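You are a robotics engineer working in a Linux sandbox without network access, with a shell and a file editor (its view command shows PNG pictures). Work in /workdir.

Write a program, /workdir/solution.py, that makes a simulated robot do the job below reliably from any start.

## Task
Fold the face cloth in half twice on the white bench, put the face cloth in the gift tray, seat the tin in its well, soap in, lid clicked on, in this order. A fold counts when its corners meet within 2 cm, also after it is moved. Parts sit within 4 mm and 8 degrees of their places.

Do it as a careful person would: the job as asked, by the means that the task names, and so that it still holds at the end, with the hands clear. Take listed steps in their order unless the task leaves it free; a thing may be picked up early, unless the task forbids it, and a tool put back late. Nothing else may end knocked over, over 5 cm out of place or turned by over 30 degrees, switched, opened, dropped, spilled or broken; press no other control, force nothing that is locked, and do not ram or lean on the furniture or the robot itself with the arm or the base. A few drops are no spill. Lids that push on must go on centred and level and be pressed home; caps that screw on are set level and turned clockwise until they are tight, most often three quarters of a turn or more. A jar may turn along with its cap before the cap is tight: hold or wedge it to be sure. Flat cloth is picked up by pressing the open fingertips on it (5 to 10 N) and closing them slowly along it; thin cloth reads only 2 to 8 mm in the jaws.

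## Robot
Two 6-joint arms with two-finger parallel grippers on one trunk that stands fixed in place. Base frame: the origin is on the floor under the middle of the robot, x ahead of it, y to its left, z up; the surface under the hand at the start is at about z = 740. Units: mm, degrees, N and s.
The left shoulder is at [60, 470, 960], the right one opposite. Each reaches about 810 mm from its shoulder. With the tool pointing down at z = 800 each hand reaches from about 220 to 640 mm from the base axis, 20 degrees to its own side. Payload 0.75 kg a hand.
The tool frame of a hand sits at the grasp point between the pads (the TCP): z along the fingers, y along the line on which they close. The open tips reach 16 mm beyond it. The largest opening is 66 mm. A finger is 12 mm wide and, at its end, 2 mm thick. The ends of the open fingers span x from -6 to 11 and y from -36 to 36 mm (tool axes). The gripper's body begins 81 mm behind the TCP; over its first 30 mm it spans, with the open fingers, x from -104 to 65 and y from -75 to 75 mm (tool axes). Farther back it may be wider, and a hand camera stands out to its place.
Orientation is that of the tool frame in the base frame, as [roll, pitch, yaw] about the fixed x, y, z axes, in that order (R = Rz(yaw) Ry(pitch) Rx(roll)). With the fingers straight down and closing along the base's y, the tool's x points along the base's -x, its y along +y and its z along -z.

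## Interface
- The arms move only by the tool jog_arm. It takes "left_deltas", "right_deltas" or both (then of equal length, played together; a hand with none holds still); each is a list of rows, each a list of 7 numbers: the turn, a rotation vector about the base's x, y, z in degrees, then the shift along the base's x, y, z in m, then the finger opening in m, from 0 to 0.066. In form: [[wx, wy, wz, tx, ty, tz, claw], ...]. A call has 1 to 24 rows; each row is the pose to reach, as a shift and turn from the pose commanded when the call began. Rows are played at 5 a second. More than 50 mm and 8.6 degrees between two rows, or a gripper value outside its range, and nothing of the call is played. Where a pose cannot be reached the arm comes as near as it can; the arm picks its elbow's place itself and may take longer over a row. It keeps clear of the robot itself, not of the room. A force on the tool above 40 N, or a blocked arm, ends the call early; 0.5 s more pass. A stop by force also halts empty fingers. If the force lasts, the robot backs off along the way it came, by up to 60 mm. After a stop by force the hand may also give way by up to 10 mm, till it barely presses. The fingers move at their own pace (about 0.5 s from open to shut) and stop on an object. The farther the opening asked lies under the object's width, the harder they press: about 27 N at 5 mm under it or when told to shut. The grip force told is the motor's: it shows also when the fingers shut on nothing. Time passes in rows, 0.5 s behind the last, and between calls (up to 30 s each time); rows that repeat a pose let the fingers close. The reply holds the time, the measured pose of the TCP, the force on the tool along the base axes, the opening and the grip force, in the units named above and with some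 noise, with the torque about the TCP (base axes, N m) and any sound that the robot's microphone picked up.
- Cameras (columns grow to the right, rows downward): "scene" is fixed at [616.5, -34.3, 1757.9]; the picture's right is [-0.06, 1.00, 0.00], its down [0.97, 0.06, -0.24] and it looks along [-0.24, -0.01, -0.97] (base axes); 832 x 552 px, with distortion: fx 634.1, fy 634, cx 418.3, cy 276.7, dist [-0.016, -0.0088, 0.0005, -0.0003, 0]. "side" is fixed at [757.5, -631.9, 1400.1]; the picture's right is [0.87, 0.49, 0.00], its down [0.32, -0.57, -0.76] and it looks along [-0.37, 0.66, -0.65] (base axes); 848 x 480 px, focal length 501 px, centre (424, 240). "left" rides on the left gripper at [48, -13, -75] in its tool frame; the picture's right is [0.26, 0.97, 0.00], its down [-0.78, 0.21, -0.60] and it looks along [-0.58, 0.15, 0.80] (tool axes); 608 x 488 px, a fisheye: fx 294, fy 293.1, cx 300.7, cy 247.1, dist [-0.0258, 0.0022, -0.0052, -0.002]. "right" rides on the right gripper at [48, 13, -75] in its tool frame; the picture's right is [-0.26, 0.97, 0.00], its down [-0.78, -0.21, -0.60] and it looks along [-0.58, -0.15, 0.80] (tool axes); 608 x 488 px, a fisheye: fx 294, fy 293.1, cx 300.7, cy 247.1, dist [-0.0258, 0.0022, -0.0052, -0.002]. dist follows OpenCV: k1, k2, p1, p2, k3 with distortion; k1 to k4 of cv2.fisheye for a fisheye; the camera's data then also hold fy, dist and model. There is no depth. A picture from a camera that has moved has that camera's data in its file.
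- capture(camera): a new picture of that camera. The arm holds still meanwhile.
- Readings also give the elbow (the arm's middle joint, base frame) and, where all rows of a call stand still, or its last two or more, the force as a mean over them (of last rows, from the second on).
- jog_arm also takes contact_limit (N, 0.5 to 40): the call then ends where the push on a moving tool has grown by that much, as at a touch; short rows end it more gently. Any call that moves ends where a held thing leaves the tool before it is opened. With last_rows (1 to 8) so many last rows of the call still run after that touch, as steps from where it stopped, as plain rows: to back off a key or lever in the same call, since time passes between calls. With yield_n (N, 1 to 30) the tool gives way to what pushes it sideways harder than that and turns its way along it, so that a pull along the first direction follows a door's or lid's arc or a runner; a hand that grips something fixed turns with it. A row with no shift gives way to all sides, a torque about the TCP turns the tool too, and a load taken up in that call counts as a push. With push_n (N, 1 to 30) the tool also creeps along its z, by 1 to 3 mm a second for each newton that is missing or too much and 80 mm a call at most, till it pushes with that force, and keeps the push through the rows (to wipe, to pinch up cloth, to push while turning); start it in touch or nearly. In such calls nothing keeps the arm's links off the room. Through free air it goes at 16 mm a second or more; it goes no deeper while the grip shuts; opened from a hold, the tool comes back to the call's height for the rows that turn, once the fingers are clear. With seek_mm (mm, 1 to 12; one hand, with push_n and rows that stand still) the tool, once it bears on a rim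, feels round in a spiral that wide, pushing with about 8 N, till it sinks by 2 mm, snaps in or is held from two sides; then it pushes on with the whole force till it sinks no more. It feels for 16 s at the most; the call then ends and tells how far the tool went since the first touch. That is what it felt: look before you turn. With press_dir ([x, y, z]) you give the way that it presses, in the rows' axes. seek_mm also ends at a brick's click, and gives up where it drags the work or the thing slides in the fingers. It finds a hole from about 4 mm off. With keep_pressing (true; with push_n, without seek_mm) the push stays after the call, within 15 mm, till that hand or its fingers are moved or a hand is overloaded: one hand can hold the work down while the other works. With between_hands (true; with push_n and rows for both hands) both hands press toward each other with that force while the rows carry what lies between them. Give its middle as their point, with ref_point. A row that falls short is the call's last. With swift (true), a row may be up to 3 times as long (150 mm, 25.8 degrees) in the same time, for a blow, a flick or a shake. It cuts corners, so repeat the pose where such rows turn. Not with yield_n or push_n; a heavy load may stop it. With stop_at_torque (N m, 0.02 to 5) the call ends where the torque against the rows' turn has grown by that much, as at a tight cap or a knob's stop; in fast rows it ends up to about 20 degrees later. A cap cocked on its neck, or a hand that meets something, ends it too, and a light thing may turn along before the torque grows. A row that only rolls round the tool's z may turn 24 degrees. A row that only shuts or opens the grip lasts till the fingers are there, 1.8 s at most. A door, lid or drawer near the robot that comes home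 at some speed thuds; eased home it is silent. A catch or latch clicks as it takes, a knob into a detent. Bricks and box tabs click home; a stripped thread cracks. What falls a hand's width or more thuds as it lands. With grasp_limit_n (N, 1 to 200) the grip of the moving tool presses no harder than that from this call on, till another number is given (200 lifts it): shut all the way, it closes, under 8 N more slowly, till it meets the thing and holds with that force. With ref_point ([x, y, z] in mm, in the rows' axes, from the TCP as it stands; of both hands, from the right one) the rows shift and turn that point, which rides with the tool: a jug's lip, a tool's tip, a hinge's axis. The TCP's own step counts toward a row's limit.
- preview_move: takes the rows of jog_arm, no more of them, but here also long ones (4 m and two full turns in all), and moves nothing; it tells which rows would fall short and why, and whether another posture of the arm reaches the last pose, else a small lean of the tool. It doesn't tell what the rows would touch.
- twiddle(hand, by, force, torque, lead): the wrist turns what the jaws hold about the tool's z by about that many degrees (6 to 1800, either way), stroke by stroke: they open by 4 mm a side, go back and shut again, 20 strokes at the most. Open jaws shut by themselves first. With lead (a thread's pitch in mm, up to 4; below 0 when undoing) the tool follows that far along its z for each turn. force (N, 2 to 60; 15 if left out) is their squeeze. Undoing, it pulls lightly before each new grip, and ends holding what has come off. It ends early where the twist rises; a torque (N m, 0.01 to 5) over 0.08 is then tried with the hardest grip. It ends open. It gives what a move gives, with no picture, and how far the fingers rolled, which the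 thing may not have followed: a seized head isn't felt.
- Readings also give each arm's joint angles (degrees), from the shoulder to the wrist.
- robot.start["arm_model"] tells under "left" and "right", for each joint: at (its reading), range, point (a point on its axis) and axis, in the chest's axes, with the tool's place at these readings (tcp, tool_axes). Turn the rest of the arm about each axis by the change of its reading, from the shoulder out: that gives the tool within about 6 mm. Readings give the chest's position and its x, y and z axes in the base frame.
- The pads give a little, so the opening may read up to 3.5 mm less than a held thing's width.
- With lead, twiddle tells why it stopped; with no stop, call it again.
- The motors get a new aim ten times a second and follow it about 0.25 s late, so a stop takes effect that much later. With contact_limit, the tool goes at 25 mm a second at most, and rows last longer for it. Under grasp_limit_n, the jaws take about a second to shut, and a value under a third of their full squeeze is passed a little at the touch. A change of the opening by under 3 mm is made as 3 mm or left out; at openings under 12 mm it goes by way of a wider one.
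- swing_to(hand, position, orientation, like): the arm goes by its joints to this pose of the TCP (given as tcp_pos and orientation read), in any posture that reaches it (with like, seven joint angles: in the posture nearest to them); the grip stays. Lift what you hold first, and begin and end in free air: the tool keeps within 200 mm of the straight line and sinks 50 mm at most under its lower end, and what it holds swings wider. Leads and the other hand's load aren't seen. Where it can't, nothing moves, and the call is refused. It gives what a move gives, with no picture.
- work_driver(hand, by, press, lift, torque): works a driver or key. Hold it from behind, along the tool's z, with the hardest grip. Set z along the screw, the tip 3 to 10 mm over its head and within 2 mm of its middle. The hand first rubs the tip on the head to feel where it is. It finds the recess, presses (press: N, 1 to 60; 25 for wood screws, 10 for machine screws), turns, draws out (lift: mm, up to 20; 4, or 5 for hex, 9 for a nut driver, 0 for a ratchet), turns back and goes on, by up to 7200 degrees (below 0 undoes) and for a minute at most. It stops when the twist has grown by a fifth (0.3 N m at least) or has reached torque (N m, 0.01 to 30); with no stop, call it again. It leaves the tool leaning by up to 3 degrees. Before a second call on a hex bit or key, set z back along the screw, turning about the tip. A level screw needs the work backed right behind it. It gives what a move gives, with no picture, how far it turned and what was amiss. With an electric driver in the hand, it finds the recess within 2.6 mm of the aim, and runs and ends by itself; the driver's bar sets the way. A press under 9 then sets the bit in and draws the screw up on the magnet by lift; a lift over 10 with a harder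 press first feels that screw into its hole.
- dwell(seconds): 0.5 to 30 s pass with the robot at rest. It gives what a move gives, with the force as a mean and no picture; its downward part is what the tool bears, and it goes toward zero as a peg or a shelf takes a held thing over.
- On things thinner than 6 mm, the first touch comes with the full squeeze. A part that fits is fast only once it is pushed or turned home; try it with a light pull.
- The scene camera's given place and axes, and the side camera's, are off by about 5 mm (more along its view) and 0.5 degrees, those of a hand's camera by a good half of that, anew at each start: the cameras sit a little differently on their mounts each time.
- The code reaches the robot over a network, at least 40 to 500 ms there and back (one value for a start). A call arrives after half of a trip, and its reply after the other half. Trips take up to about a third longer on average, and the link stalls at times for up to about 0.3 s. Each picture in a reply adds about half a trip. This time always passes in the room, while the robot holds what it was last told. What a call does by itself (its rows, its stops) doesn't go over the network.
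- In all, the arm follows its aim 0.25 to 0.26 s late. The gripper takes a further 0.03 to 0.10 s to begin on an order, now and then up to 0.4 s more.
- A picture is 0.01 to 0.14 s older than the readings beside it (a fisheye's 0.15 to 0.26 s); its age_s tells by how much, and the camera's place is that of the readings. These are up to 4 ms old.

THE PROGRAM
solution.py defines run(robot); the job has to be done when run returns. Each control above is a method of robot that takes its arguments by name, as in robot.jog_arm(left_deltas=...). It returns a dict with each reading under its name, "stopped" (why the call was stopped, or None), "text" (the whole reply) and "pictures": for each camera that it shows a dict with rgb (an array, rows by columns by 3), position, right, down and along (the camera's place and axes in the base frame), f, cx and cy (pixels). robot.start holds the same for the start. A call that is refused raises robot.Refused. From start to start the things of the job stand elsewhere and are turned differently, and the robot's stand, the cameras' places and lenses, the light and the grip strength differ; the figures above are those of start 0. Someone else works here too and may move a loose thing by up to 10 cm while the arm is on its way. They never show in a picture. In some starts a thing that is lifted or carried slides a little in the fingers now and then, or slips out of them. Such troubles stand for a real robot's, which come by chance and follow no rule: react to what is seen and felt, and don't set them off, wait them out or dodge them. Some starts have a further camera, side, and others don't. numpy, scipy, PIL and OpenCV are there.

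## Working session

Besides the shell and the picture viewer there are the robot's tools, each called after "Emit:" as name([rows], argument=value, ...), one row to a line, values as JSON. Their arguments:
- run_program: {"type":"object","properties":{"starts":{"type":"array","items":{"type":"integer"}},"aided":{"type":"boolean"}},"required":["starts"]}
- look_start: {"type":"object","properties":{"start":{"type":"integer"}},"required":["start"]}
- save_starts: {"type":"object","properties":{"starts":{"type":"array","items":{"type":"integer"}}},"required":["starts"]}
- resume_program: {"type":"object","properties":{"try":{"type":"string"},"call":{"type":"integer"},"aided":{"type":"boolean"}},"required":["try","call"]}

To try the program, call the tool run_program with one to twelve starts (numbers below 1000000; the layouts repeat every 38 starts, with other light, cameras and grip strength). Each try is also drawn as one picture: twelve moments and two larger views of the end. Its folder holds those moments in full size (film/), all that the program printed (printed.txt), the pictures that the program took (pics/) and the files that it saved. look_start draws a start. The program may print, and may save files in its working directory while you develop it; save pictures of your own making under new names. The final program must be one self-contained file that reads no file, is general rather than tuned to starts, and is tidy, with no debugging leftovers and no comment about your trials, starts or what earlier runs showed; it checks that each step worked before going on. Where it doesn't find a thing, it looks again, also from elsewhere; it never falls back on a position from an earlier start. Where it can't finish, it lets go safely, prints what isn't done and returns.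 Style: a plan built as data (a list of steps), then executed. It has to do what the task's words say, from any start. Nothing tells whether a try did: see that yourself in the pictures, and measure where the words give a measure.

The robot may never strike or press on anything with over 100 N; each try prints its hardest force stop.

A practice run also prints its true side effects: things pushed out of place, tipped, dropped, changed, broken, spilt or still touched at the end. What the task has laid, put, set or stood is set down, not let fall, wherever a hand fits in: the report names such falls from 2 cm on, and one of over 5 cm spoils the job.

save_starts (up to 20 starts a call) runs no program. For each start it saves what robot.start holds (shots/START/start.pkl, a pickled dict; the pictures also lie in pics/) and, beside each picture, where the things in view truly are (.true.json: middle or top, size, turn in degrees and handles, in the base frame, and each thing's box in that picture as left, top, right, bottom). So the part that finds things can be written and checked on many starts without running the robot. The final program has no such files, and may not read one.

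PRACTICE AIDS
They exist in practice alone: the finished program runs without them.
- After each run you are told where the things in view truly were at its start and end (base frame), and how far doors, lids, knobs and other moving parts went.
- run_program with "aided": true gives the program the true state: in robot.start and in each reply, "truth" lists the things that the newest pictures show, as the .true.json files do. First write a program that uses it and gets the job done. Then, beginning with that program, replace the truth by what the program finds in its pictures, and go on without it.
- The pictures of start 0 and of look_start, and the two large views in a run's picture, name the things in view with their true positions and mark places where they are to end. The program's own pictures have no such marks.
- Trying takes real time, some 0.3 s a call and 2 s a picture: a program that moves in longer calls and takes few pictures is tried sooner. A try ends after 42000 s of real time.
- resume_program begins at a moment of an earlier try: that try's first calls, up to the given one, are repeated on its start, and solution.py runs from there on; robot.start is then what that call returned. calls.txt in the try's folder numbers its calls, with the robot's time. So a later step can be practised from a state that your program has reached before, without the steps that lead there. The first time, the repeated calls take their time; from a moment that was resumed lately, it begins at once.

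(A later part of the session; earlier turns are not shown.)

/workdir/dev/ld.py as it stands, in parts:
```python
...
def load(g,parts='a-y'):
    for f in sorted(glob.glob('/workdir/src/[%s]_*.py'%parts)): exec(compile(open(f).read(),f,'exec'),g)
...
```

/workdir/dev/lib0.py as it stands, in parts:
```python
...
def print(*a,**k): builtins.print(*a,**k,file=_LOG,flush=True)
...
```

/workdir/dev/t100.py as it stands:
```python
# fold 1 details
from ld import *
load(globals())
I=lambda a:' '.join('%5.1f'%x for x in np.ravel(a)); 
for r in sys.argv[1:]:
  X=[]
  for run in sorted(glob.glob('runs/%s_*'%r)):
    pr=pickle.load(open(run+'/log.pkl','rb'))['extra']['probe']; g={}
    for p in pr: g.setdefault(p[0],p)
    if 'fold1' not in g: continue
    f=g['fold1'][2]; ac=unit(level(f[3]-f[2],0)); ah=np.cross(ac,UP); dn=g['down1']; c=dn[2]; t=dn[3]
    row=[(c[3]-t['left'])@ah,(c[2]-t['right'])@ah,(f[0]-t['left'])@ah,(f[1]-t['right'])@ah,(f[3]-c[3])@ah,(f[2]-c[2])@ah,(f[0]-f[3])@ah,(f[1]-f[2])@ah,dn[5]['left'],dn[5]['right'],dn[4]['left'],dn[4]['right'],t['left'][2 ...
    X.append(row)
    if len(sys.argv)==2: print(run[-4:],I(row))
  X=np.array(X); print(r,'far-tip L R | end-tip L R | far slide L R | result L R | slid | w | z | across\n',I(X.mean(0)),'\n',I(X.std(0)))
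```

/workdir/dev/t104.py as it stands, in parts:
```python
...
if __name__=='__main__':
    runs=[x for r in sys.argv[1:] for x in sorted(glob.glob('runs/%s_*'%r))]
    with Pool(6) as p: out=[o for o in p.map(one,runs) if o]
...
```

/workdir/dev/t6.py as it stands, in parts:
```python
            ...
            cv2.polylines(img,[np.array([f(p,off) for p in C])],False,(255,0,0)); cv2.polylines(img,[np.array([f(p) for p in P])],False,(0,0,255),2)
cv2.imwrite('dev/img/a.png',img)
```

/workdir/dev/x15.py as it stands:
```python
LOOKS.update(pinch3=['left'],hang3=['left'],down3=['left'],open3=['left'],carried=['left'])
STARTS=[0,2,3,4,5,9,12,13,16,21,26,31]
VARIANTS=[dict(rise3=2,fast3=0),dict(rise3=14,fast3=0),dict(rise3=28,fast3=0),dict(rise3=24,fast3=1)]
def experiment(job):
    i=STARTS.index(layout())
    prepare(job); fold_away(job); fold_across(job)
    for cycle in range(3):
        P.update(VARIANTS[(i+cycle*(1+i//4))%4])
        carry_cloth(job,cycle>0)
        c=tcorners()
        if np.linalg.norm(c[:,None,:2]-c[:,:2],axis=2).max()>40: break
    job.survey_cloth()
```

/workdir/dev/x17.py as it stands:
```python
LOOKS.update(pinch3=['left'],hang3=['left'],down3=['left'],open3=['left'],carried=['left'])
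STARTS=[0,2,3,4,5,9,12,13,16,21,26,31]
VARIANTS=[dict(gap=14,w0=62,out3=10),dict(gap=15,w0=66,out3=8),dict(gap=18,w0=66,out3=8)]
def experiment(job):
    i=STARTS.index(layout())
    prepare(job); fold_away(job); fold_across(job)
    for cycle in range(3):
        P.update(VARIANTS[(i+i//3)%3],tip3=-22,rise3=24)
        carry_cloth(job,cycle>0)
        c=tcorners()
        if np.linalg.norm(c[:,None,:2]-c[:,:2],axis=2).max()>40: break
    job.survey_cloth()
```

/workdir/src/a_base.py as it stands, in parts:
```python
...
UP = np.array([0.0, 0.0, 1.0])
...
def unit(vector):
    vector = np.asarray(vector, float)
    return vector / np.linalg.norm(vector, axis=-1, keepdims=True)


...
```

```bash
cd /workdir; ls runs/053_start207 runs/053_start207/pics runs/053_start207/film | head -120; head -100 runs/053_start207/calls.txt | cut -c1-170
```

```text
runs/053_start207:
calls.txt
film
film.png
pics
printed.txt
solution.py

runs/053_start207/film:
00_0s.png
01_15s.png
02_32s.png
03_61s.png
04_75s.png
05_91s.png
06_111s.png
07_145s.png
08_163s.png
09_198s.png
10_252s.png
11_302s.png

runs/053_start207/pics:
000_left.json
000_left.png
000_right.json
000_right.png
000_scene.json
000_scene.png
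000_side.json
000_side.png
002_scene.json
002_scene.png
004_left.json
004_left.png
007_left.json
007_left.png
009_left.json
009_left.png
012_scene.json
012_scene.png
013_scene.json
013_scene.png
015_right.json
015_right.png
018_right.json
018_right.png
020_right.json
020_right.png
023_scene.json
023_scene.png
029_scene.json
029_scene.png
041_scene.json
041_scene.png
045_left.json
045_left.png
046_right.json
046_right.png
051_scene.json
051_scene.png
052_scene.json
052_scene.png
055_scene.json
055_scene.png
063_left.json
063_left.png
065_left.json
065_left.png
070_scene.json
070_scene.png
071_scene.json
071_scene.png
076_scene.json
076_scene.png
087_scene.json
087_scene.png
096_scene.json
096_scene.png
097_scene.json
097_scene.png
099_left.json
099_left.png
103_left.json
103_left.png
109_left.json
109_left.png
115_left.json
115_left.png
117_left.json
117_left.png
123_left.json
123_left.png
125_scene.json
125_scene.png
127_left.json
127_left.png
130_left.json
130_left.png
136_left.json
136_left.png
142_left.json
142_left.png
148_left.json
148_left.png
150_scene.json
150_scene.png
152_left.json
152_left.png
155_left.json
155_left.png
161_left.json
161_left.png
167_left.json
167_left.png
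169_left.json
169_left.png
174_left.json
174_left.png
176_left.json
1 3.0 s jog_arm
2 3.2 s capture
3 5.9 s jog_arm
4 6.1 s capture
5 8.3 s jog_arm
6 8.5 s capture
7 11.3 s jog_arm
8 11.5 s capture
9 14.7 s jog_arm
10 15.2 s capture
11 15.6 s capture
12 18.2 s jog_arm
13 18.4 s capture
14 20.6 s jog_arm
15 20.8 s capture
16 23.8 s jog_arm
17 24.0 s capture
18 26.4 s jog_arm
19 26.7 s capture
20 31.8 s jog_arm
21 33.3 s jog_arm
22 34.5 s jog_arm
23 35.6 s jog_arm
24 35.8 s capture
25 37.5 s jog_arm
26 38.8 s jog_arm
27 46.1 s jog_arm
28 47.6 s jog_arm
29 48.9 s jog_arm
30 55.6 s jog_arm
31 56.9 s jog_arm
32 60.8 s jog_arm
33 60.9 s capture
34 65.2 s jog_arm
35 66.3 s jog_arm
36 66.5 s capture
37 66.8 s capture
38 68.2 s jog_arm
39 70.3 s jog_arm
40 74.4 s jog_arm
41 74.6 s capture
42 75.1 s capture
43 78.7 s jog_arm
44 80.0 s jog_arm
45 80.2 s capture
46 82.1 s jog_arm
47 83.4 s jog_arm
48 85.9 s jog_arm
49 87.2 s jog_arm
50 91.3 s jog_arm
51 91.5 s capture
52 93.3 s jog_arm
53 93.5 s capture
54 94.9 s jog_arm
55 96.8 s jog_arm
56 100.2 s jog_arm
57 100.5 s capture
58 101.0 s capture
59 105.6 s jog_arm
60 108.1 s jog_arm
61 110.8 s jog_arm
62 111.0 s capture
63 114.2 s jog_arm
64 115.4 s jog_arm
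65 116.7 s jog_arm
66 120.5 s jog_arm
67 122.2 s jog_arm
68 123.8 s jog_arm
69 127.8 s jog_arm
70 132.9 s jog_arm
71 133.0 s capture
72 137.8 s jog_arm
73 139.7 s jog_arm
74 145.2 s jog_arm
75 148.9 s jog_arm
76 151.0 s jog_arm
77 153.5 s jog_arm
78 153.6 s capture
79 154.3 s capture
80 158.9 s jog_arm
81 159.1 s capture
82 160.3 s jog_arm
83 162.8 s jog_arm
84 163.0 s capture
85 164.8 s jog_arm
86 166.5 s jog_arm
87 168.2 s jog_arm
88 172.5 s jog_arm
89 172.7 s capture
90 175.4 s jog_arm
91 178.1 s jog_arm
92 180.8 s jog_arm
93 183.4 s jog_arm
94 183.6 s capture
95 186.5 s jog_arm
96 186.7 s capture
97 188.9 s jog_arm
98 190.6 s jog_arm
99 192.1 s jog_arm
100 193.6 s jog_arm
```

```bash
cd /workdir; cat dev/ld.py | head -60; cat > dev/t106.py <<'EOF'
# montage of open corner after fold 2 (scene) and in the tray (scene) for unaided runs
from ld import *
load(globals())
import cv2
tiles=[]
for run in sorted(glob.glob('runs/%s_*'%sys.argv[1])):
    fs=sorted(glob.glob(run+'/pics/*_scene.png')); row=[]
    info=[]
    for f in fs:
        im=cv2.imread(f).astype(float); m=((im[...,1]-im[...,2])>30)&((im[...,0]-im[...,2])>20)
        m=cv2.morphologyEx(m.astype(np.uint8),cv2.MORPH_OPEN,np.ones((3,3))); ys,xs=np.nonzero(m)
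        if len(xs): info.append((f,len(xs),xs.mean(),ys.mean()))
    a0=info[0][1]
    q=[i for i in info if 0.2*a0<i[1]<0.34*a0]
    for f,_,x,y in (q[0],q[-1]):
        im=cv2.imread(f); c=im[max(int(y)-70,0):int(y)+70,int(x)-70:int(x)+70]; c=cv2.resize(c,(320,320),interpolation=cv2.INTER_CUBIC)
        c=np.clip(c.astype(float)*1.5,0,255).astype(np.uint8)
        cv2.putText(c,run[-3:]+' '+f[-13:-10],(4,16),0,.55,(0,0,255),2); row.append(c)
    tiles+=row
rows=[np.hstack(tiles[i:i+6]) for i in range(0,len(tiles),6)]
cv2.imwrite('dev/img/a.png',np.vstack(rows))
EOF
python3 dev/t106.py 053
```

```text
import glob,pickle,json,sys,time
import numpy as np
np.set_printoptions(precision=2,suppress=True,linewidth=200)
def load(g,parts='a-y'):
    for f in sorted(glob.glob('/workdir/src/[%s]_*.py'%parts)): exec(compile(open(f).read(),f,'exec'),g)
def start(i): return pickle.load(open(f'/workdir/shots/{i}/start.pkl','rb'))
def truth(i):
    out={}
    for c in('scene','left','right','side'):
        for t in json.load(open(f'/workdir/shots/{i}/pics/000_{c}.true.json'))['things']:
            if 'centre' in t or t['name']=='white bench': out.setdefault(t['name'],t)
    return out
def grid(ims,cols,w,name='a'):
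    import cv2
    ims=[cv2.resize(np.ascontiguousarray(i),(w,int(i.shape[0]*w/i.shape[1])),interpolation=cv2.INTER_AREA if w<i.shape[1] else cv2.INTER_CUBIC) for i in ims]; rows=[]
    for k in range(0,len(ims),cols):
        r=ims[k:k+cols]; h=max(i.shape[0] for i in r)
        rows.append(np.hstack([np.pad(i,((0,h-i.shape[0]),(0,0),(0,0))) for i in r]+[np.zeros((h,w,3),np.uint8)]*(cols-len(r))))
    cv2.imwrite(f'/workdir/dev/img/{name}.png',np.vstack(rows)[:,:,::-1])
def draw(v,sets,scale=1,crop=None,mask=True):
    import cv2
    im=v.rgb.copy()
    if mask: im[v.clear==0]=im[v.clear==0]*0.6+[70,0,70]
    im=cv2.resize(im.astype(np.uint8),None,fx=scale,fy=scale,interpolation=cv2.INTER_CUBIC)
    for P,col in sets:
        for p in v.project(P).reshape(-1,3-1): cv2.circle(im,(int(round((p[0]+.5)*scale-.5)),int(round((p[1]+.5)*scale-.5))),1,col,-1)
    if crop is not None:
        c=v.project(crop[0])*scale; r=crop[1]*scale; im=np.pad(im,((r,r),(r,r),(0,0))); im=im[int(c[1]):int(c[1])+2*r,int(c[0]):int(c[0])+2*r]
    return im
class Replay:
    class Refused(Exception): pass
    def __init__(s,run):
        import cv2,re
        s.dir='/workdir/runs/'+run; s.d=pickle.load(open(s.dir+'/log.pkl','rb')); s.log=s.d['log']; s.n=0
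        s.start=s.d.get('start') or start(int(re.search(r'start(\d+)',run).group(1)))
        for c,p in s.start['pictures'].items():
            if 'rgb' not in p: p['rgb']=s.rgb(0,c) 
    def rgb(s,n,c):
        import cv2
        fs=[f for f in sorted(glob.glob(s.dir+'/pics/*.png')) if '/000_' not in f]
        f=fs[s.captures().index(n)] if n else f'{s.dir}/pics/000_{c}.png'; assert c in f.split('/')[-1]
        return cv2.imread(f)[:,:,::-1].copy() if __import__('os').path.exists(f) else np.zeros((8,8,3),np.uint8)
    def reply(s,n):
        r=dict(s.log[n-1][2]); r['pictures']={c:{**p,'rgb':s.rgb(n,c)} for c,p in r.get('pictures',{}).items()}; return r
    def __getattr__(s,name):
        def call(**k):
            s.n+=1; assert s.log[s.n-1][0]==name,(s.n,name,s.log[s.n-1][0]); return s.reply(s.n)
        return call
    def truth(s,n):
        out={}
        for r in [s.start]+[e[2] for e in s.log[:n]]:
            tr=r.get('truth')
            if isinstance(tr,dict): tr=tr['things']
            for t in tr or []:
                if 'centre' in t or t['name']=='white bench': out[t['name']]=t
        return out
    def captures(s,cam=None): return [i+1 for i,e in enumerate(s.log) if e[0]=='capture' and cam in (None,e[1]['camera'])]
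    def view(s,G,n):
        """calibrated view of call n, and the rig at that time"""
        rig=G['Rig'](s); rig.fixed=s.d['fixed']Traceback (most recent call last):
  File "/workdir/dev/t106.py", line 15, in <module>
    for f,_,x,y in (q[0],q[-1]):
                    ~^^^
IndexError: list index out of range
```

```bash
cd /workdir; sed -i 's/q=\[i for i in info if 0.2\*a0<i\[1\]<0.34\*a0\]/a0=max(i[1] for i in info); q=[i for i in info if 0.2*a0<i[1]<0.36*a0] or info[-1:]/; s/m=((im\[...,1\]-im\[...,2\])>30)&((im\[...,0\]-im\[...,2\])>20)/m=((im[...,1]-im[...,2])>0.2*im[...,1]+6)\&((im[...,0]-im[...,2])>0.15*im[...,1]+6)/' dev/t106.py; python3 dev/t106.py 053
```

```text
(no output)
```

View /workdir/dev/img/a.png

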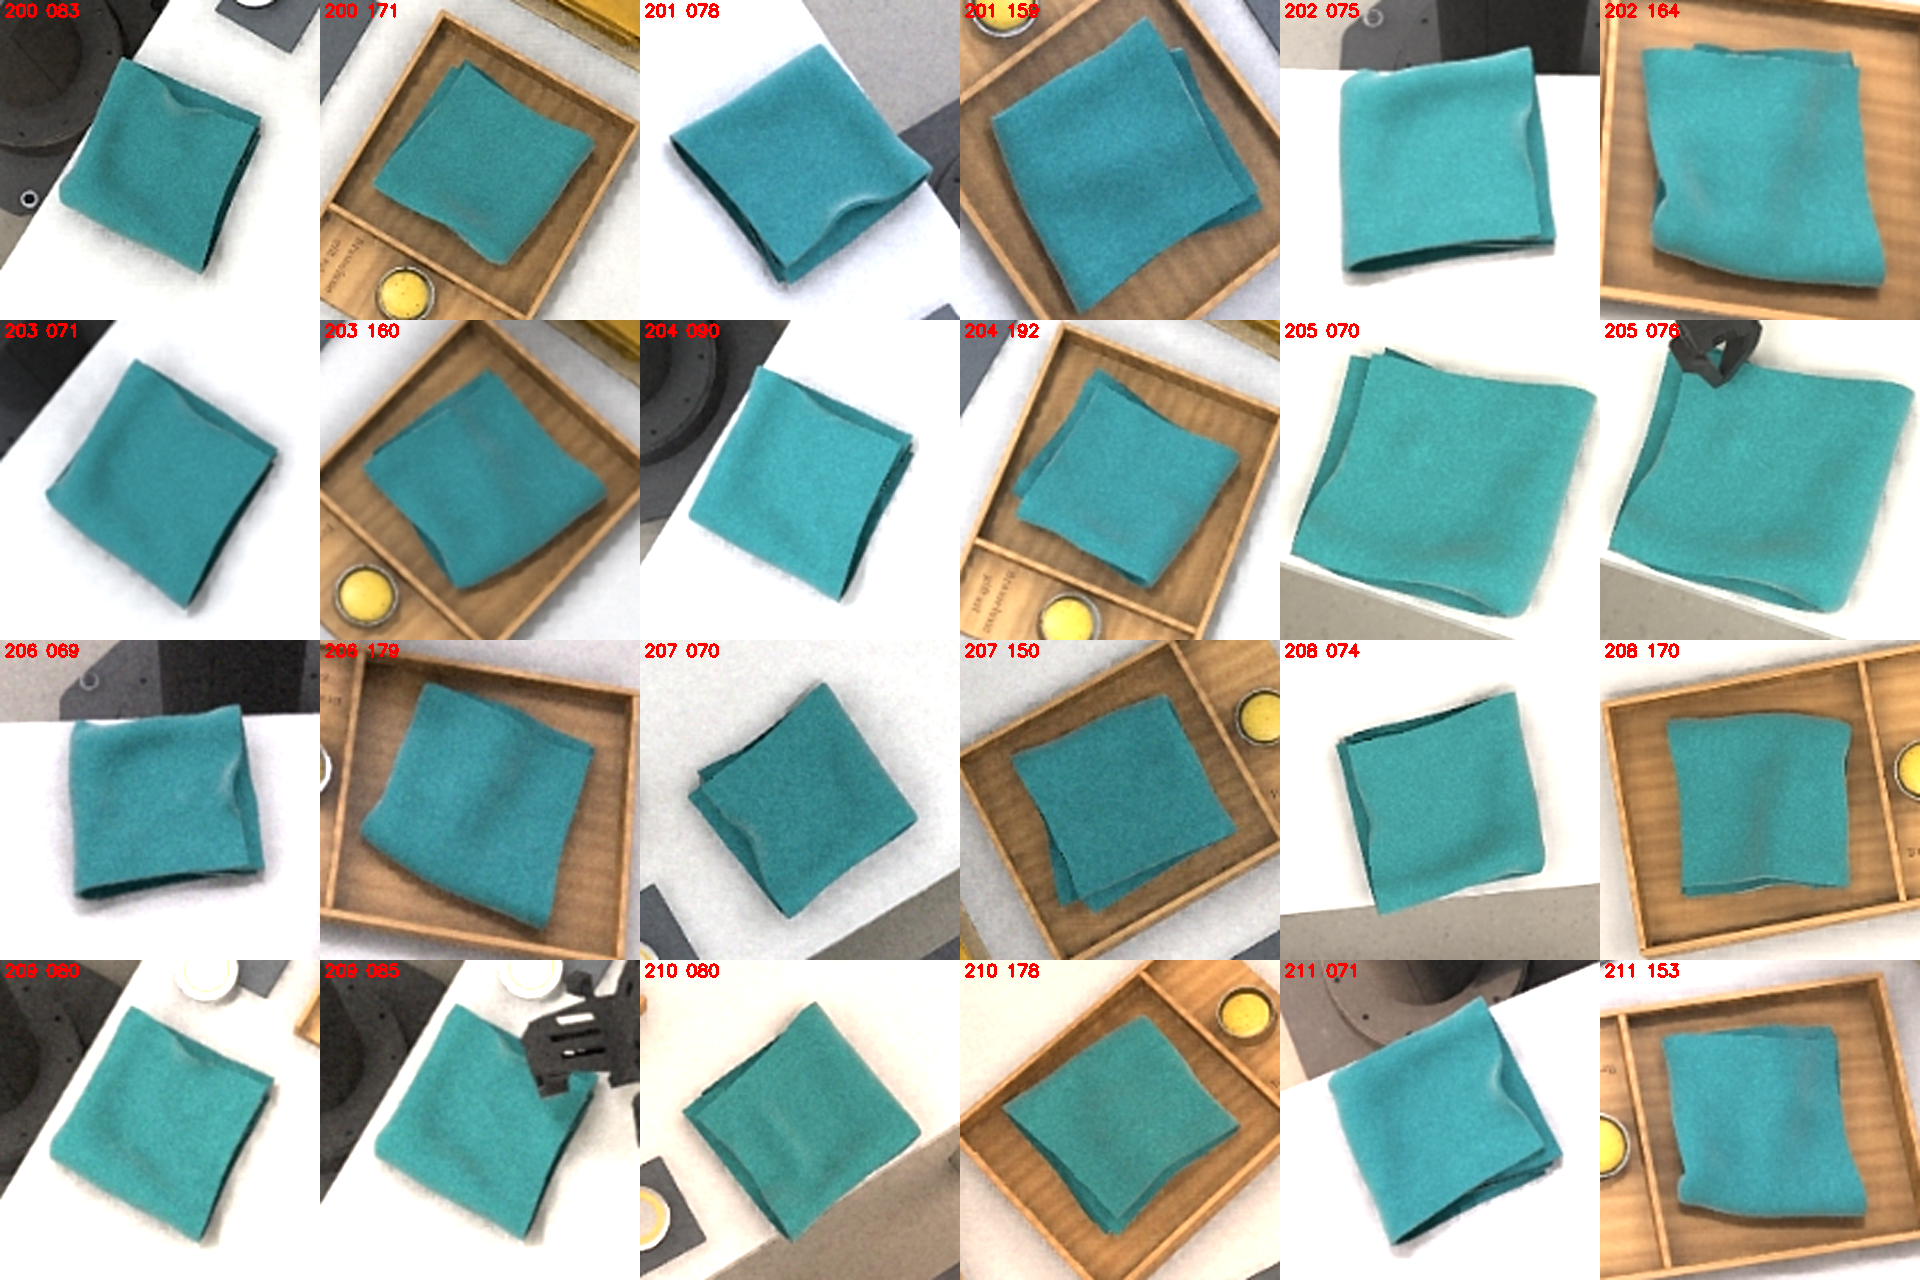

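```bash
cd /workdir; cat dev/t103.py; cat dev/t105.py; python3 dev/t97.py 046,047,048,049,050,051,052 051,052 1 x
```

```text
# error budget of fold 2 (K frame)
from ld import *
load(globals())
I=lambda a:' '.join('%5.1f'%x for x in np.ravel(a)); ALL=[]
names='res pre goal ctl mech c3slide | c1-c2 c0-c3 | gripdist rot_before rot_after width strip_shift'
for r in sys.argv[2:]:
  X=[]
  for run in sorted(glob.glob('runs/%s_*'%r)):
    d=pickle.load(open(run+'/log.pkl','rb')); pr=d['extra']['probe']; g={}
    for p in pr: g.setdefault(p[0],p)
    if 'fold2' not in g: continue
    f=g['fold1'][2]; est=g['fold1'][5]; ac=unit(level(est[3]-est[2],0)); ah=np.cross(ac,UP); K=np.array([-ac,ah])
    # tips after the pinch
    arm=Arm('right',{**d['start'],'pictures':d['start']['pictures']}); arm.offsets,arm.shift=d['cal']['right'][:2]
    n=g['lift2'][1]; k=n-2
    while 'push_n' not in d['log'][k][1]: k-=1
    arm.read(d['log'][k][2]); tp=arm.tips
    def cloth(k):
        tr=d['log'][k][2].get('truth'); tr=tr['things'] if isinstance(tr,dict) else tr
        return [np.array(t['own_corners']) for t in tr if t['name']=='face cloth'][0]
    ref=g['lift2'][2]; last=cloth(n-1); off=ref.mean(0)-last.mean(0); order=[np.argmin(np.linalg.norm(last+off-c,axis=1)) for c in ref]; cp=cloth(k)[order]+off
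    dn=g['down2']; td=dn[3]['right']; e=g['fold2'][2]; goal,gap=[p for p in pr if p[0]=='aim2'][-1][5]
    res=K@(e[2]-e[3]); pre=K@(f[2]-est[2]); gl=K@(goal-dn[2][3]); ctl=-K@gap; slide=K@(dn[2][3]-e[3])
    mech=K@(e[2]-td); mech[1]-=(K@(f[2]-tp))[1]
    row=np.r_[res,pre,gl,ctl,mech,slide,K@(f[1]-f[2]),K@(f[0]-f[3]),K@(f[2]-tp),K@(cp[2]-f[2]),K@(cp[3]-f[3]),K@(dn[2][3]-f[3]),dn[4]['right'],np.linalg.norm(est[3]-est[2])-302,K@(dn[2][2]-td),dn[2][2][2]-740,K@(e[1]-e[2])]
    X.append(row)
    if sys.argv[1]=='v': print(run[-4:],' '.join('%3d'%round(x) for x in row))
  X=np.array(X); ALL.append(X)
N='resx resy prex prey goalx goaly ctlx ctly mechx mechy slidx slidy c12x c12y c03x c03y gripx gripy pin2x pin2y pin3x pin3y dn3x dn3y width stag wingx wingy wingz e12x e12y'.split()
Z=np.vstack([x-x.mean(0) for x in ALL]); pickle.dump((N,ALL),open('/tmp/f2.pkl','wb'))
for i,n in enumerate(N): print('%-6s'%n,'means',I([x[:,i].mean() for x in ALL]),' sd %4.1f'%Z[:,i].std(),' r(x) %5.2f r(y) %5.2f  r(mechx) %5.2f r(mechy) %5.2f'%tuple(np.corrcoef(Z[:,i],Z[:,j])[0,1] for j in(0,1,8,9)))
from ld import *
load(globals())
D=pickle.load(open('/tmp/f2o.pkl','rb')); rows=[]
for d in D:
    est=d['est']; ac=unit(level(est[3]-est[2],0)); ah=np.cross(ac,UP); K=np.array([-ac,ah]); T=lambda p:(np.asarray(p)-est[3])@K.T
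    o=T(d['o1']); f=T(d['f']); e=T(d['e']); tip=lambda P:T(place(P,FINGERTIPS)); tb,ta,td=tip(d['before']),tip(d['after']),tip(d['down'])
    def edge(x0,x1,far):
        m=(o[:,0]>x0)&(o[:,0]<x1)&((o[:,1]>-75)==far); return o[m,1].mean()
    L=o[:,0].max()
    def side(y0,y1,right):
        m=(o[:,1]>y0)&(o[:,1]<y1)&((o[:,0]>150)==right); return o[m,0].mean()
    yaw=lambda P:wrapped(facing(P)-azimuth_of(ah))
    r=dict(run=int(d['run']),centre=((e[1]+e[2])-(e[0]+e[3]))[1]/2,c2=(e[2]-e[3])[1],cx=((e[1]+e[2])-(e[0]+e[3]))[0]/2,
      travel=td[1]-ta[1],drift=ta[1]-tb[1],tdy=td[1],tby=tb[1],nearL=edge(15,70,False),nearM=edge(110,190,False),nearR=edge(L-70,L-15,False),farL=edge(15,70,True),farM=edge(110,190,True),farR=edge(L-70,L-15,True),
      mL=(f[0]+f[3])[1]/2,mR=(f[1]+f[2])[1]/2,yawa=yaw(d['after']),yawd=yaw(d['down']),goal=T(d['aims'][-1][0])[1],goalx=T(d['aims'][-1][0])[0],L=L,w=d['w'],
      lN=side(-140,-100,False),lF=side(-50,-10,False),lM=side(-95,-55,False),rN=side(-140,-100,True),rF=side(-50,-10,True),rM=side(-95,-55,True),tdx=td[0],tax=ta[0],tbx=tb[0],tdz=place(d['down'],FINGERTIPS)[2],
      c12x=(f[1]-f[2])[0],c03x=(f[0]-f[3])[0],c12y=(f[1]-f[2])[1],c03y=(f[0]-f[3])[1],lean=lean_of(d['after']),leand=lean_of(d['down']))
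    rows.append(r)
V={k:np.array([r[k] for r in rows]) for k in rows[0]}; pickle.dump(V,open('/tmp/f2v.pkl','wb'))
def fit(y,names):
    X=np.c_[np.ones(len(rows)),np.array([eval(n,{},V) for n in names]).T]; Y=eval(y,{},V); b=np.linalg.lstsq(X,Y,rcond=None)[0]; H=X@np.linalg.pinv(X); loo=(Y-X@b)/(1-np.diag(H))
    print(y,'=',' '.join('%+.2f*(%s)'%(c,n) for c,n in zip(b[1:],names)),'%+.1f'%b[0],'| loo sd %.2f'%loo.std())
if __name__=='__main__':
    print('within-run sd',{k:round(np.concatenate([V[k][V['run']==r]-V[k][V['run']==r].mean() for r in set(V['run'])]).std(),1) for k in V})
    fit('centre',['travel']); fit('centre',['travel','mR-mL']); fit('centre',['travel','drift','mR-mL']); fit('centre',['travel','drift','nearR-nearL']); fit('centre',['travel','drift','nearR-nearL','farR-farL'])
    fit('centre',['travel','drift','nearR-nearL','farR-farL','goal']); fit('centre',['travel','drift','nearR-nearL','farR-farL','yawd-yawa']); fit('centre',['travel','drift','nearR-nearL','farR-farL','yawa'])
    for n in 'L w lF-lN rF-rN tdx tdz lean leand c12x c03x tby'.split(): fit('centre',['travel','drift','nearR-nearL','farR-farL',n])
folds  -5.0   2.0  -4.2  -3.6   6.9  -2.4
folds  -5.0   0.5  -5.2  -5.3   4.4  -3.7
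folds  -5.8   1.4  -7.5  -5.6   3.1  -4.8
folds  -4.9   0.2  -2.8  -5.9   9.3  -4.7
folds  -5.7  -3.3  -8.3 -11.6   2.7 -11.8
folds  -6.5  -1.3  -3.5   1.2   6.1  -1.5
folds  -6.3  -1.0  -7.7  -0.3   3.4  -2.9
sd      3.0   3.0   3.7   3.9   4.7   4.6
delta  -3.3   4.3  -0.2   0.0  -0.1   3.8 sd   2.8   4.3   2.9   7.7   3.0   7.8
now after>20 22.1%  before>20 0.8%
w 0.3 hem x, c0 y, c1 y, top x, top y  -0.5  -1.8   1.6  -2.8  -0.5 after>20 18.3%  before>20 0.8%
w 1 hem x, c0 y, c1 y, top x, top y  -0.8  -1.4   1.5  -2.8  -0.2 after>20 18.4%  before>20 0.7%
as is                         -0.7  -1.5   1.4  -2.8  -0.2 after>20 18.3%  before>20 0.8% either 18.5%
carry noise x0.6              -0.9  -0.4   1.7  -3.1   0.1 after>20 5.8%  before>20 0.7% either 5.9%
carry mean x0.6               -1.2  -0.1   0.3  -2.8   0.9 after>20 15.4%  before>20 0.6% either 15.6%
fold2 noise x0.65             -0.7  -1.6   1.2  -2.9  -0.1 after>20 12.7%  before>20 0.2% either 12.8%
hem slack 8                   -0.4  -2.2   1.7  -2.6  -0.8 after>20 8.0%  before>20 0.1% either 8.1%
```

```bash
cd /workdir; cat > dev/t107.py <<'EOF'
# fold 2: corners relative to c3 / tips at lift2, aim2, down2, fold2 (K frame of fold1 corners)
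from ld import *
load(globals())
I=lambda a:' '.join('%4d'%round(x) for x in np.ravel(a))
R=[]
for r in sys.argv[1:]:
  for run in sorted(glob.glob('runs/%s_*'%r)):
    try: pr=pickle.load(open(run+'/log.pkl','rb'))['extra']['probe']
    except Exception: continue
    g={}
    for p in pr:
        g.setdefault(p[0],p)
    if 'fold2' not in g: continue
    co=g['fold1'][5]; across=unit(co[3]-co[2]); ahead=np.cross(across,UP); A=np.c_[-across,ahead,UP]
    K=lambda t:(g[t][2]-g['fold2'][2][3])@A; T=lambda t:(g[t][3]['right']-g['fold2'][2][3])@A
    f1=K('fold1'); 
    row=dict(run=run[5:8]+run[-5:],lift=K('lift2')[2]-T('lift2'),aim=K('aim2')[2]-T('aim2'),down=K('down2')[2]-T('down2'),tips=T('down2'),dc2=K('down2')[2],dc1=K('down2')[1],end=K('fold2'),w=g['lift2'][4]['right'],f1=f1[1]-f1[2])
    R.append(row)
    if len(sys.argv)<4: print(row['run'],'w%.1f'%row['w'],'f1',I(row['f1'][:2]),'lift',I(row['lift']),'aim',I(row['aim']),'down',I(row['down']),'tips',I(row['tips']),'c2',I(row['dc2']),'end',I(row['end'][:3,:2]))
runs=np.array([r['run'][:3] for r in R])
def dm(x):
    x=np.array(x,float).reshape(len(R),-1).copy()
    for u in set(runs): x[runs==u]-=x[runs==u].mean(0)
    return x
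for ax in(0,1):
    y=dm([(r['end'][2,ax]+r['end'][1,ax])/2 for r in R])[:,0]; print('axis',ax,'n',len(y),'sd %.1f'%y.std())
    for names in(['tips'],['tips','lift'],['tips','aim'],['tips','down'],['dc2'],['dc2','dc1'],['tips','f1']):
        X=np.hstack([dm([r[n] for r in R]) for n in names]); b=np.linalg.lstsq(X,y,rcond=None)[0]
        print('  ',names,b,'res %.1f'%(np.sqrt(np.sum((y-X@b)**2)/(len(y)-X.shape[1]-len(set(runs))))))
EOF
python3 dev/t107.py 051 052;  python3 dev/t107.py 046 047 048 049 050 051 052
```

```text
051t2242 w6.3 f1   -8    5 lift   41   59    7 aim   39   60   16 down   37   55   25 tips   41  -76   18 c2   79  -21   43 end   -5   -3   -3    0    9   -3
051t2243 w6.8 f1   -9    7 lift   42   54    7 aim   38   56   17 down   31   61   16 tips   44  -78   16 c2   74  -17   32 end   -8    1   -8   -1    3   -4
051t2244 w6.3 f1  -10    8 lift   42   57    9 aim   33   60   26 down   23   65   25 tips   41  -77   16 c2   64  -12   41 end   -6   -3   -2    0    9   -5
051t2245 w6.4 f1  -10    7 lift   39   60   10 aim   37   60   21 down   30   57   34 tips   38  -73   16 c2   68  -16   50 end   -3    5    0    7    8    3
051t2249 w6.5 f1   -9    8 lift   41   55    6 aim   31   61   21 down   27   64   21 tips   42  -82   18 c2   68  -18   39 end   -8   -5   -9   -4    1   -9
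051t2250 w5.7 f1  -13    9 lift   39   65    8 aim   34   65   22 down   29   67   23 tips   43  -73   17 c2   72   -6   40 end   -9   -3   -2   11    1    9
051t2252 w5.9 f1   -7    4 lift   41   62   12 aim   34   67   19 down   26   67   28 tips   42  -76   15 c2   69   -8   43 end   -4   -4    0    5   13    5
051t2259 w6.5 f1   -4    3 lift   40   69    5 aim   35   69   16 down   22   67   34 tips   41  -83   16 c2   63  -16   50 end   -2   -1   -1   -4   13   -3
051t2260 w6.5 f1  -10    3 lift   43   66   -1 aim   39   66   12 down   29   68   26 tips   41  -79   17 c2   71  -11   43 end   -6    0   -2   -3    8   -1
051t2262 w6.1 f1  -13   12 lift   34   54   24 aim   23   59   32 down   20   63   25 tips   47  -77   18 c2   67  -15   43 end  -10   -4   -7   -4    2  -12
051t2263 w6.3 f1  -13   10 lift   40   62    6 aim   37   61   21 down   19   71   20 tips   46  -75   16 c2   65   -4   36 end   -9    0   -4    4    0   -1
051t2279 w6.0 f1  -11    5 lift   40   62    4 aim   37   59   18 down   24   60   35 tips   38  -77   17 c2   62  -17   52 end   -8    1   -3    2    6    2
052t2280 w6.2 f1   -6    7 lift   41   59    6 aim   39   59   15 down   33   62   21 tips   42  -74   17 c2   75  -12   38 end   -4    2   -2    3   11    0
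052t2281 w6.4 f1   -9    9 lift   38   56    4 aim   39   52   11 down   33   57   15 tips   37  -82   16 c2   70  -25   31 end   -7   -4   -9   -4   -1   -9
052t2282 w6.4 f1   -9    5 lift   42   59   10 aim   40   59   18 down   33   61   26 tips   38  -78   16 c2   70  -17   42 end   -7   -4   -5    0    6   -2
052t2283 w6.5 f1   -7    5 lift   41   61    5 aim   38   60   18 down   28   63   29 tips   38  -72   17 c2   67   -9   46 end   -3    3   -3    3   10    3
052t2287 w6.5 f1  -14    6 lift   43   62    3 aim   43   57   16 down   36   57   22 tips   36  -76   18 c2   71  -20   40 end  -13   -5   -6   -1   -1   -5
052t2288 w6.3 f1  -13    5 lift   43   54    7 aim   40   57   16 down   34   61   20 tips   40  -79   16 c2   74  -19   36 end   -7   -3   -5   -4    6   -5
052t2290 w6.0 f1  -12    4 lift   39   62   10 aim   35   63   18 down   24   65   29 tips   44  -76   16 c2   67  -11   45 end   -8   -6   -5    0    8   -1
052t2297 w6.5 f1   -5    6 lift   38   57   13 aim   32   56   24 down   29   55   30 tips   32  -80   17 c2   61  -25   47 end   -3    4  -13   -1    0   -8
052t2298 w6.1 f1   -6    7 lift   38   59    9 aim   28   64   23 down   33   60   17 tips   32  -76   13 c2   64  -16   30 end   -5    2  -16    2   -5    1
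052t2300 w6.0 f1   -9    8 lift   35   55   20 aim   23   63   24 down   18   65   24 tips   40  -75   15 c2   58  -11   39 end   -9    1  -12    4   -1   -1
052t2301 w6.3 f1  -10   12 lift   38   46    8 aim   29   54   14 down   10   60   18 tips   39  -69   15 c2   49   -9   33 end   -7   -4   -7   -2    2  -10
052t2317 w6.5 f1   -4    3 lift   41   60    8 aim   35   61   15 down   23   61   32 tips   37  -74   16 c2   60  -13   48 end   -4    3   -9   -2    6    1
axis 0 n 24 sd 3.9
   ['tips'] [0.28 0.24 0.36] res 4.1
   ['tips', 'lift'] [ 0.42  0.34 -0.04  0.85  0.34  0.11] res 3.5
   ['tips', 'aim'] [ 0.37  0.28 -0.13  0.48  0.33 -0.02] res 3.3
   ['tips', 'down'] [ 0.73  0.27 -0.5   0.34  0.09  0.48] res 3.1
   ['dc2'] [0.3  0.33 0.41] res 3.0
   ['dc2', 'dc1'] [ 0.19  0.15  0.29  0.63 -0.2  -0.52] res 2.2
   ['tips', 'f1'] [ 0.55  0.44  0.32  0.17 -1.06  0.44] res 3.0
axis 1 n 24 sd 4.1
   ['tips'] [-0.21  0.72 -0.42] res 3.7
   ['tips', 'lift'] [-0.14  0.83 -0.53  0.35  0.58  0.22] res 2.7
   ['tips', 'aim'] [-0.2   0.75 -0.47  0.48  0.57  0.32] res 2.7
   ['tips', 'down'] [-0.2   0.89 -0.73  0.46  0.58  0.23] res 2.3
   ['dc2'] [0.24 0.53 0.22] res 3.4
   ['dc2', 'dc1'] [ 0.2   0.27  0.15 -0.44  0.81  0.31] res 2.2
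   ['tips', 'f1'] [-0.26  0.86 -0.47 -0.24 -1.05 -1.67] res 3.2
axis 0 n 84 sd 3.9
   ['tips'] [ 0.2   0.25 -0.18] res 4.0
   ['tips', 'lift'] [ 0.22  0.4  -0.45  0.    0.42 -0.18] res 3.4
   ['tips', 'aim'] [ 0.13  0.45 -0.17  0.34  0.52  0.04] res 3.4
   ['tips', 'down'] [ 0.22  0.42 -0.11  0.24  0.35  0.33] res 3.2
   ['dc2'] [0.23 0.37 0.33] res 3.2
   ['dc2', 'dc1'] [ 0.07  0.05  0.18  0.5   0.16 -0.48] res 2.5
   ['tips', 'f1'] [ 0.34  0.21 -0.31  0.18 -0.62  0.33] res 3.4
axis 1 n 84 sd 4.0
   ['tips'] [-0.    0.72 -0.38] res 3.2
   ['tips', 'lift'] [-0.01  0.87 -0.49  0.1   0.4   0.01] res 2.6
   ['tips', 'aim'] [-0.09  0.88 -0.29  0.27  0.47  0.21] res 2.5
   ['tips', 'down'] [-0.05  0.92 -0.32  0.3   0.45  0.28] res 2.3
   ['dc2'] [0.27 0.53 0.28] res 2.9
   ['dc2', 'dc1'] [ 0.14  0.2   0.17 -0.13  0.69  0.16] res 1.8
   ['tips', 'f1'] [ 0.06  0.71 -0.48  0.02 -0.41  0.28] res 2.9
```

```bash
cd /workdir; python3 dev/t103.py q 046 047 048 049 050 051 052; python3 dev/t100.py 051 052 | tail -30
```

```text
resx   means   6.9   4.4   3.1   9.2   2.7   6.1   3.4  sd  4.7  r(x)  1.00 r(y)  0.55  r(mechx)  0.83 r(mechy)  0.24
resy   means  -2.4  -3.7  -4.8  -4.7 -11.8  -1.6  -2.9  sd  4.5  r(x)  0.55 r(y)  1.00  r(mechx)  0.40 r(mechy)  0.41
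prex   means   1.6   1.7   1.8   1.1   0.9   2.4   1.0  sd  1.6  r(x)  0.08 r(y)  0.19  r(mechx)  0.23 r(mechy)  0.14
prey   means   1.6   2.9   1.7   1.1   0.1  -0.5  -3.1  sd  3.9  r(x)  0.35 r(y)  0.46  r(mechx)  0.39 r(mechy) -0.29
goalx  means  -1.5  -0.8  -1.8   0.6  -1.4  -1.8  -1.7  sd  2.6  r(x)  0.54 r(y)  0.45  r(mechx)  0.30 r(mechy)  0.46
goaly  means   2.0   1.0   1.7   1.8  -0.5  -0.2   1.2  sd  2.6  r(x)  0.27 r(y)  0.62  r(mechx)  0.04 r(mechy)  0.42
ctlx   means   0.6  -0.4   0.8  -1.2   0.9   0.7   0.1  sd  1.5  r(x)  0.16 r(y)  0.22  r(mechx) -0.04 r(mechy) -0.32
ctly   means   0.1   0.9   1.1  -1.0   0.3   0.6   0.2  sd  1.8  r(x) -0.20 r(y) -0.07  r(mechx) -0.31 r(mechy) -0.50
mechx  means -38.2 -37.3 -40.2 -34.8 -38.7 -35.9 -34.6  sd  5.1  r(x)  0.83 r(y)  0.40  r(mechx)  1.00 r(mechy)  0.22
mechy  means  -2.8  -3.9  -4.7  -1.9  -3.8  -2.1  -1.0  sd  2.9  r(x)  0.24 r(y)  0.41  r(mechx)  0.22 r(mechy)  1.00
slidx  means  -0.1  -0.9  -0.1  -1.2  -0.4  -0.5  -1.3  sd  1.1  r(x)  0.06 r(y) -0.05  r(mechx) -0.24 r(mechy)  0.04
slidy  means   0.1  -0.1   0.0  -0.3   0.1   0.0  -0.2  sd  0.6  r(x)  0.17 r(y)  0.06  r(mechx)  0.22 r(mechy) -0.27
c12x   means  -7.8  -8.6  -8.4  -8.3  -8.2  -9.5  -8.6  sd  3.2  r(x)  0.48 r(y)  0.30  r(mechx)  0.58 r(mechy)  0.18
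c12y   means   2.0   0.5   1.9   2.8   4.7   6.7   6.6  sd  2.8  r(x) -0.50 r(y) -0.48  r(mechx) -0.53 r(mechy)  0.04
c03x   means  -6.7  -6.2  -6.4  -6.4  -6.0  -7.3  -7.0  sd  3.4  r(x)  0.62 r(y)  0.43  r(mechx)  0.76 r(mechy)  0.20
c03y   means   1.2  -0.6   0.3  -0.7  -4.2  -1.9  -1.4  sd  3.2  r(x)  0.36 r(y)  0.47  r(mechx)  0.45 r(mechy)  0.29
gripx  means  23.4  23.7  23.6  24.6  24.9  25.3  24.4  sd  2.2  r(x)  0.15 r(y) -0.32  r(mechx)  0.09 r(mechy) -0.09
gripy  means  74.6  76.0  74.8  77.9  77.5  77.6  74.1  sd  3.8  r(x)  0.26 r(y)  0.33  r(mechx)  0.31 r(mechy) -0.34
pin2x  means  12.4  10.7  12.2  11.1  12.2  11.9  13.1  sd  1.8  r(x) -0.52 r(y) -0.13  r(mechx) -0.34 r(mechy) -0.05
pin2y  means -13.8 -13.8 -14.1 -14.4 -14.3 -14.3 -14.6  sd  1.4  r(x)  0.23 r(y)  0.37  r(mechx)  0.20 r(mechy)  0.09
pin3x  means  16.6  16.4  17.3  15.7  15.5  15.4  16.1  sd  1.6  r(x) -0.42 r(y) -0.29  r(mechx) -0.24 r(mechy) -0.05
pin3y  means   1.6   1.2   1.5   1.4   0.7   1.2   1.1  sd  0.9  r(x)  0.28 r(y)  0.13  r(mechx)  0.29 r(mechy)  0.15
dn3x   means  16.6  16.7  17.5  16.7  16.1  16.3  17.0  sd  2.1  r(x) -0.45 r(y) -0.38  r(mechx) -0.32 r(mechy)  0.02
dn3y   means   1.5   0.7   0.9   1.5   0.9   1.3   0.9  sd  1.2  r(x)  0.27 r(y)  0.15  r(mechx)  0.41 r(mechy)  0.27
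width  means   6.1   6.3   6.3   6.3   6.2   6.3   6.3  sd  0.3  r(x)  0.15 r(y) -0.12  r(mechx)  0.19 r(mechy) -0.17
stag   means   4.0   3.8   4.9   5.6   4.6   4.4   5.3  sd  4.0  r(x) -0.50 r(y) -0.39  r(mechx) -0.67 r(mechy) -0.29
wingx  means  20.7  16.8  21.3  22.7  28.1  26.5  27.7  sd  6.8  r(x) -0.18 r(y) -0.21  r(mechx) -0.08 r(mechy)  0.12
wingy  means  62.3  59.4  60.9  62.7  62.8  63.7  60.5  sd  5.1  r(x)  0.16 r(y)  0.25  r(mechx)  0.01 r(mechy) -0.17
wingz  means  47.3  50.2  45.8  51.0  45.2  45.7  42.6  sd  7.6  r(x)  0.44 r(y)  0.39  r(mechx)  0.52 r(mechy)  0.11
e12x   means -11.1  -9.6 -10.6 -12.1 -10.9  -9.6 -11.1  sd  2.9  r(x) -0.64 r(y) -0.21  r(mechx) -0.64 r(mechy) -0.31
e12y   means  -1.2  -1.6  -0.9  -1.1   0.1   2.8   2.8  sd  2.8  r(x) -0.46 r(y) -0.51  r(mechx) -0.46 r(mechy) -0.08
051 far-tip L R | end-tip L R | far slide L R | result L R | slid | w | z | across
  38.1  31.3  37.3  37.9   1.3   0.1  -2.1   6.5   1.0   1.6   4.4   4.3  14.0  13.9   7.3   9.7 
   1.9   3.0   4.1   2.4   1.8   0.5   3.0   2.4   2.6   2.6   0.6   0.7   1.0   0.7   3.3   2.7
052 far-tip L R | end-tip L R | far slide L R | result L R | slid | w | z | across
  38.7  31.3  38.5  37.6   1.4  -0.1  -1.6   6.3   1.9   3.5   4.6   4.2  14.1  14.4   7.0   8.7 
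   2.9   1.5   3.5   2.4   1.5   0.3   4.0   2.1   3.1   3.9   0.8   0.6   0.5   0.6   3.3   3.2
```

```bash
cd /workdir; cat dev/x26.py; sed -n '/def /,$p' dev/g_fold_029.py | sed -n '/carrying/,$p' | head -90
```

```text
LOOKS.update(touch3=['left'],under3=['left'],pinch3=['left'],down3=['left','scene'],open3=['left'],carried=['left','scene'])
D_IN_TRAY=frame((COMPARTMENT_X-70,-70,TRAY_FLOOR),turn(UP*45))
def dscoop(D,lean):
    rolls = -np.degrees(np.arcsin(SCOOP_GAP / (SCOOP_OPENINGS + 2)))
    return [D @ tool_pose((P['pin'], 0, SCOOP_GAP), 90, lean, roll, np.add(FINGERTIPS, (0, -opening / 2, 0))) for opening, roll in zip(SCOOP_OPENINGS, rolls)]
def blade(D,x,z,e,w,lean,y=0):
    return D@tool_pose((x,y,z),90,lean,e-90,np.add(FINGERTIPS,(0,w/2,0)))
def ddrape(arm,D,lean,h=0):
    way=D[:3,:3]@heading(h); x=P['pin']-13
    return [tilted_into_reach(arm,moved(blade(D,x,z,P['e'] if back else 56,10,lean),way*back)) for back,z in P['drape']]
def CARRY(job,to_tray):
    rig,arm=job.rig,job.rig.left
    outline=survey_cloth(job,2); update_tray(job,job.scene); K=open_corner(job,outline); c=tcorners()
    D=frame(level(c[3],BENCH),K[:3,:3]@turn(UP*-45)); q=place(inverse(D),c)
    D=moved(D,D[:3,1]*np.clip(q[:3,1].mean()/2,-4,4))
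    probe(job,'fold2',D)
    inset=max(0,P['pin']-66.5-(min(q[:,0].min(),0)-8)); P['inset']=inset
    lean=arm.least_lean(lambda lean:[moved(dscoop(D,lean)[end],UP*30) for end in(0,-1)]); P['lean']=lean
    scoop=dscoop(D,lean); inside=nudged(scoop[0],np.r_[UP*3,D[:3,1]*-8],place(scoop[0],np.add(FINGERTIPS,(0,OPEN/2,0)))); outside=moved(inside,D[:3,0]*-inset)
    rig.follow({"left":[tilted_into_reach(arm,moved(outside,UP*110)),moved(outside,UP*50)]},step=40,opening=66,grasp_limit_n=200)
    rig.settle("left",moved(outside,UP*21),within=2,tries=2)
    rig.follow({"left":[outside,outside,inside,scoop[0]]},step=5,hold=1)
    for _ in range(4):
        height=arm.pose[2,3]; rig.press("left",4,[arm.opening]*3)
        if height-arm.pose[2,3]<1.5: break
    probe(job,'touch3')
    rig.trace("left",[moved(pose,UP*(arm.pose[2,3]-scoop[0][2,3])) for pose in scoop],SCOOP_OPENINGS); probe(job,'under3')
    rig.grip(["left"],0,3); probe(job,'pinch3')
    way=ddrape(arm,D,lean); goal=D
    rig.follow({'left':way[-3:-2]},step=15,hold=1); probe(job,'lift3',D)
    if arm.width<6.5:
        print('weak%.0f'%arm.width,end=' '); path=way[-1:]
    else:
        rig.follow({'left':way[-4::-1]},step=18); path=ddrape(arm,goal,lean,P['h']); rig.follow({'left':path[:1]},step=18,hold=3); probe(job,'hang3',D)
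        if to_tray:
            for _ in range(4):
                goal=job.tray@D_IN_TRAY; path=ddrape(arm,goal,lean,P['h'])
                rig.follow({'left':[arm.raised_to(path[0][2,3]),path[0]]},step=22,hold=2)
                if update_tray(job,rig.look('scene'))<8: break
        path=path[1:]
    rig.follow({'left':path},step=15,hold=1)
    for _ in range(3):
        if arm.pose[2,3]-path[-1][2,3]<4: break
        rig.sink('left',min(arm.pose[2,3]-path[-1][2,3],10))
    probe(job,'down3',goal)
    x,z=P['pin']-13,P['drape'][-1][1]; ws=np.arange(10,67,8.); shift=(arm.pose[:3,3]-path[-1][:3,3])*[1,1,0]
    rig.trace('left',[moved(blade(goal,x-(w-10)*.45,z-(w-10)*P['sag'],56,w,lean),shift) for w in ws],np.r_[0,ws[:-1]+8]); probe(job,'open3',goal)
    z-=56*P['sag']
    rig.follow({"left":[moved(p,shift) for p in(blade(goal,0,z+2,56,66,lean),blade(goal,-12,z+14,58,66,lean),blade(goal,-18,50,60,66,lean),tilted_into_reach(arm,blade(goal,-18,120,60,66,lean)))]},step=8)
    probe(job,'carried',goal)
P.update(pin=53,e=56,h=0,sag=0.1,drape=((119,215),(110,168),(83,130),(53,92),(26,56),(9,30),(0,16)))
def experiment(job):
    prepare(job)
    left=carry_out(job,PLAN[2:4])
    if left: return print('FAILED',left[0].name)
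    for cyc in range(3):
        P['h']=(0,-18,18)[(layout()+cyc)%3]; CARRY(job,False)
```

```bash
cd /workdir; cat dev/x14.py | cut -c1-220; grep -n "rise\|rel" dev/x15.py dev/x17.py | cut -c1-260; cat dev/t99.py
```

```text
LOOKS.update(touch3=['left'],under3=['left'],pinch3=['left'],lift3=['left'],hang3=['left','side'],down3=['left'],open3=['left'],carried=['left'])
STARTS=[0,2,3,4,5,9,12,13,16,21,26,31]
VARIANTS=[dict(gap=16,steep=58),dict(gap=13,steep=58),dict(gap=19,steep=58),dict(gap=16,steep=67)]
def experiment(job):
    i=STARTS.index(layout())
    if 'side' not in job.rig.fixed: LOOKS['hang3']=['left']
    prepare(job); fold_away(job); fold_across(job)
    for cycle in range(3):
        P.update(VARIANTS[(i+cycle)%4]); P.update([dict(tip3=55,far3=1.0),dict(tip3=10,far3=.85)][(i//4+cycle)%2])
        carry_cloth(job,cycle==2)
        c=tcorners()
        if np.linalg.norm(c[:,None,:2]-c[:,:2],axis=2).max()>45: break
    job.survey_cloth()
dev/x15.py:3:VARIANTS=[dict(rise3=2,fast3=0),dict(rise3=14,fast3=0),dict(rise3=28,fast3=0),dict(rise3=24,fast3=1)]
dev/x17.py:8:        P.update(VARIANTS[(i+i//3)%3],tip3=-22,rise3=24)
# per stage: corners in the tool frame / relative to c2, sorted by the carry's delta
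from ld import *
load(globals())
I=lambda a:' '.join('%3d'%round(x) for x in np.ravel(a)); R=[]
for r in sys.argv[1:]:
  for run in sorted(glob.glob('runs/%s_*'%r)):
    pr=pickle.load(open(run+'/log.pkl','rb'))['extra']['probe']; g={}
    for p in pr: g.setdefault(p[0],p)
    if 'carried' not in g: continue
    D0=inverse(g['fold2'][5]); D1=inverse(g['carried'][5])
    A=place(D0,g['fold2'][2]); B=place(D1,g['carried'][2]); d=(B-B[2])-(A-A[2])
    def tool(t,D):
        P=g[t][8]['left']; c=g[t][2]; low=place(P,np.add(FINGERTIPS,(0,g[t][4]['left']/2,0)))
        return (c-low)@D[:3,:3].T
    lean=lambda t,D:np.degrees(np.arcsin((D[:3,:3]@g[t][8]['left'][:3,2])[1]))
    o=place(D1,g['open3'][2]); dn=place(D1,g['down3'][2]); tp=place(D0,g['touch3'][2]); un=place(D0,g['under3'][2])
    low=place(D1,place(g['down3'][8]['left'],np.add(FINGERTIPS,(0,5,0))))
    R.append((d[3,0],run[-4:],'L%2d'%(int(run[-4:])%38),'d3',I(d[3,:2]),'d0',I(d[0,:2]),'d1',I(d[1,:2]),'| c3',I(A[3,:2]),'c2',I(A[2,:2]),'| under c3',I(un[3]),'| pinch c3',I(tool('pinch3',D0)[3]),'c2',I(tool('pinch3',D0)[2]),'| down c3',I(tool('down3',D1)[3]),'c2',I(tool('down3',D1)[2]),'z %d'%low[2],'| open c3',I(o[3]),'| end c3',I(B[3,:2]),'c2',I(B[2,:2]),'lean %d %d'%(lean('pinch3',D0),lean('down3',D1))))
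for r in sorted(R): print(*r[1:])
```

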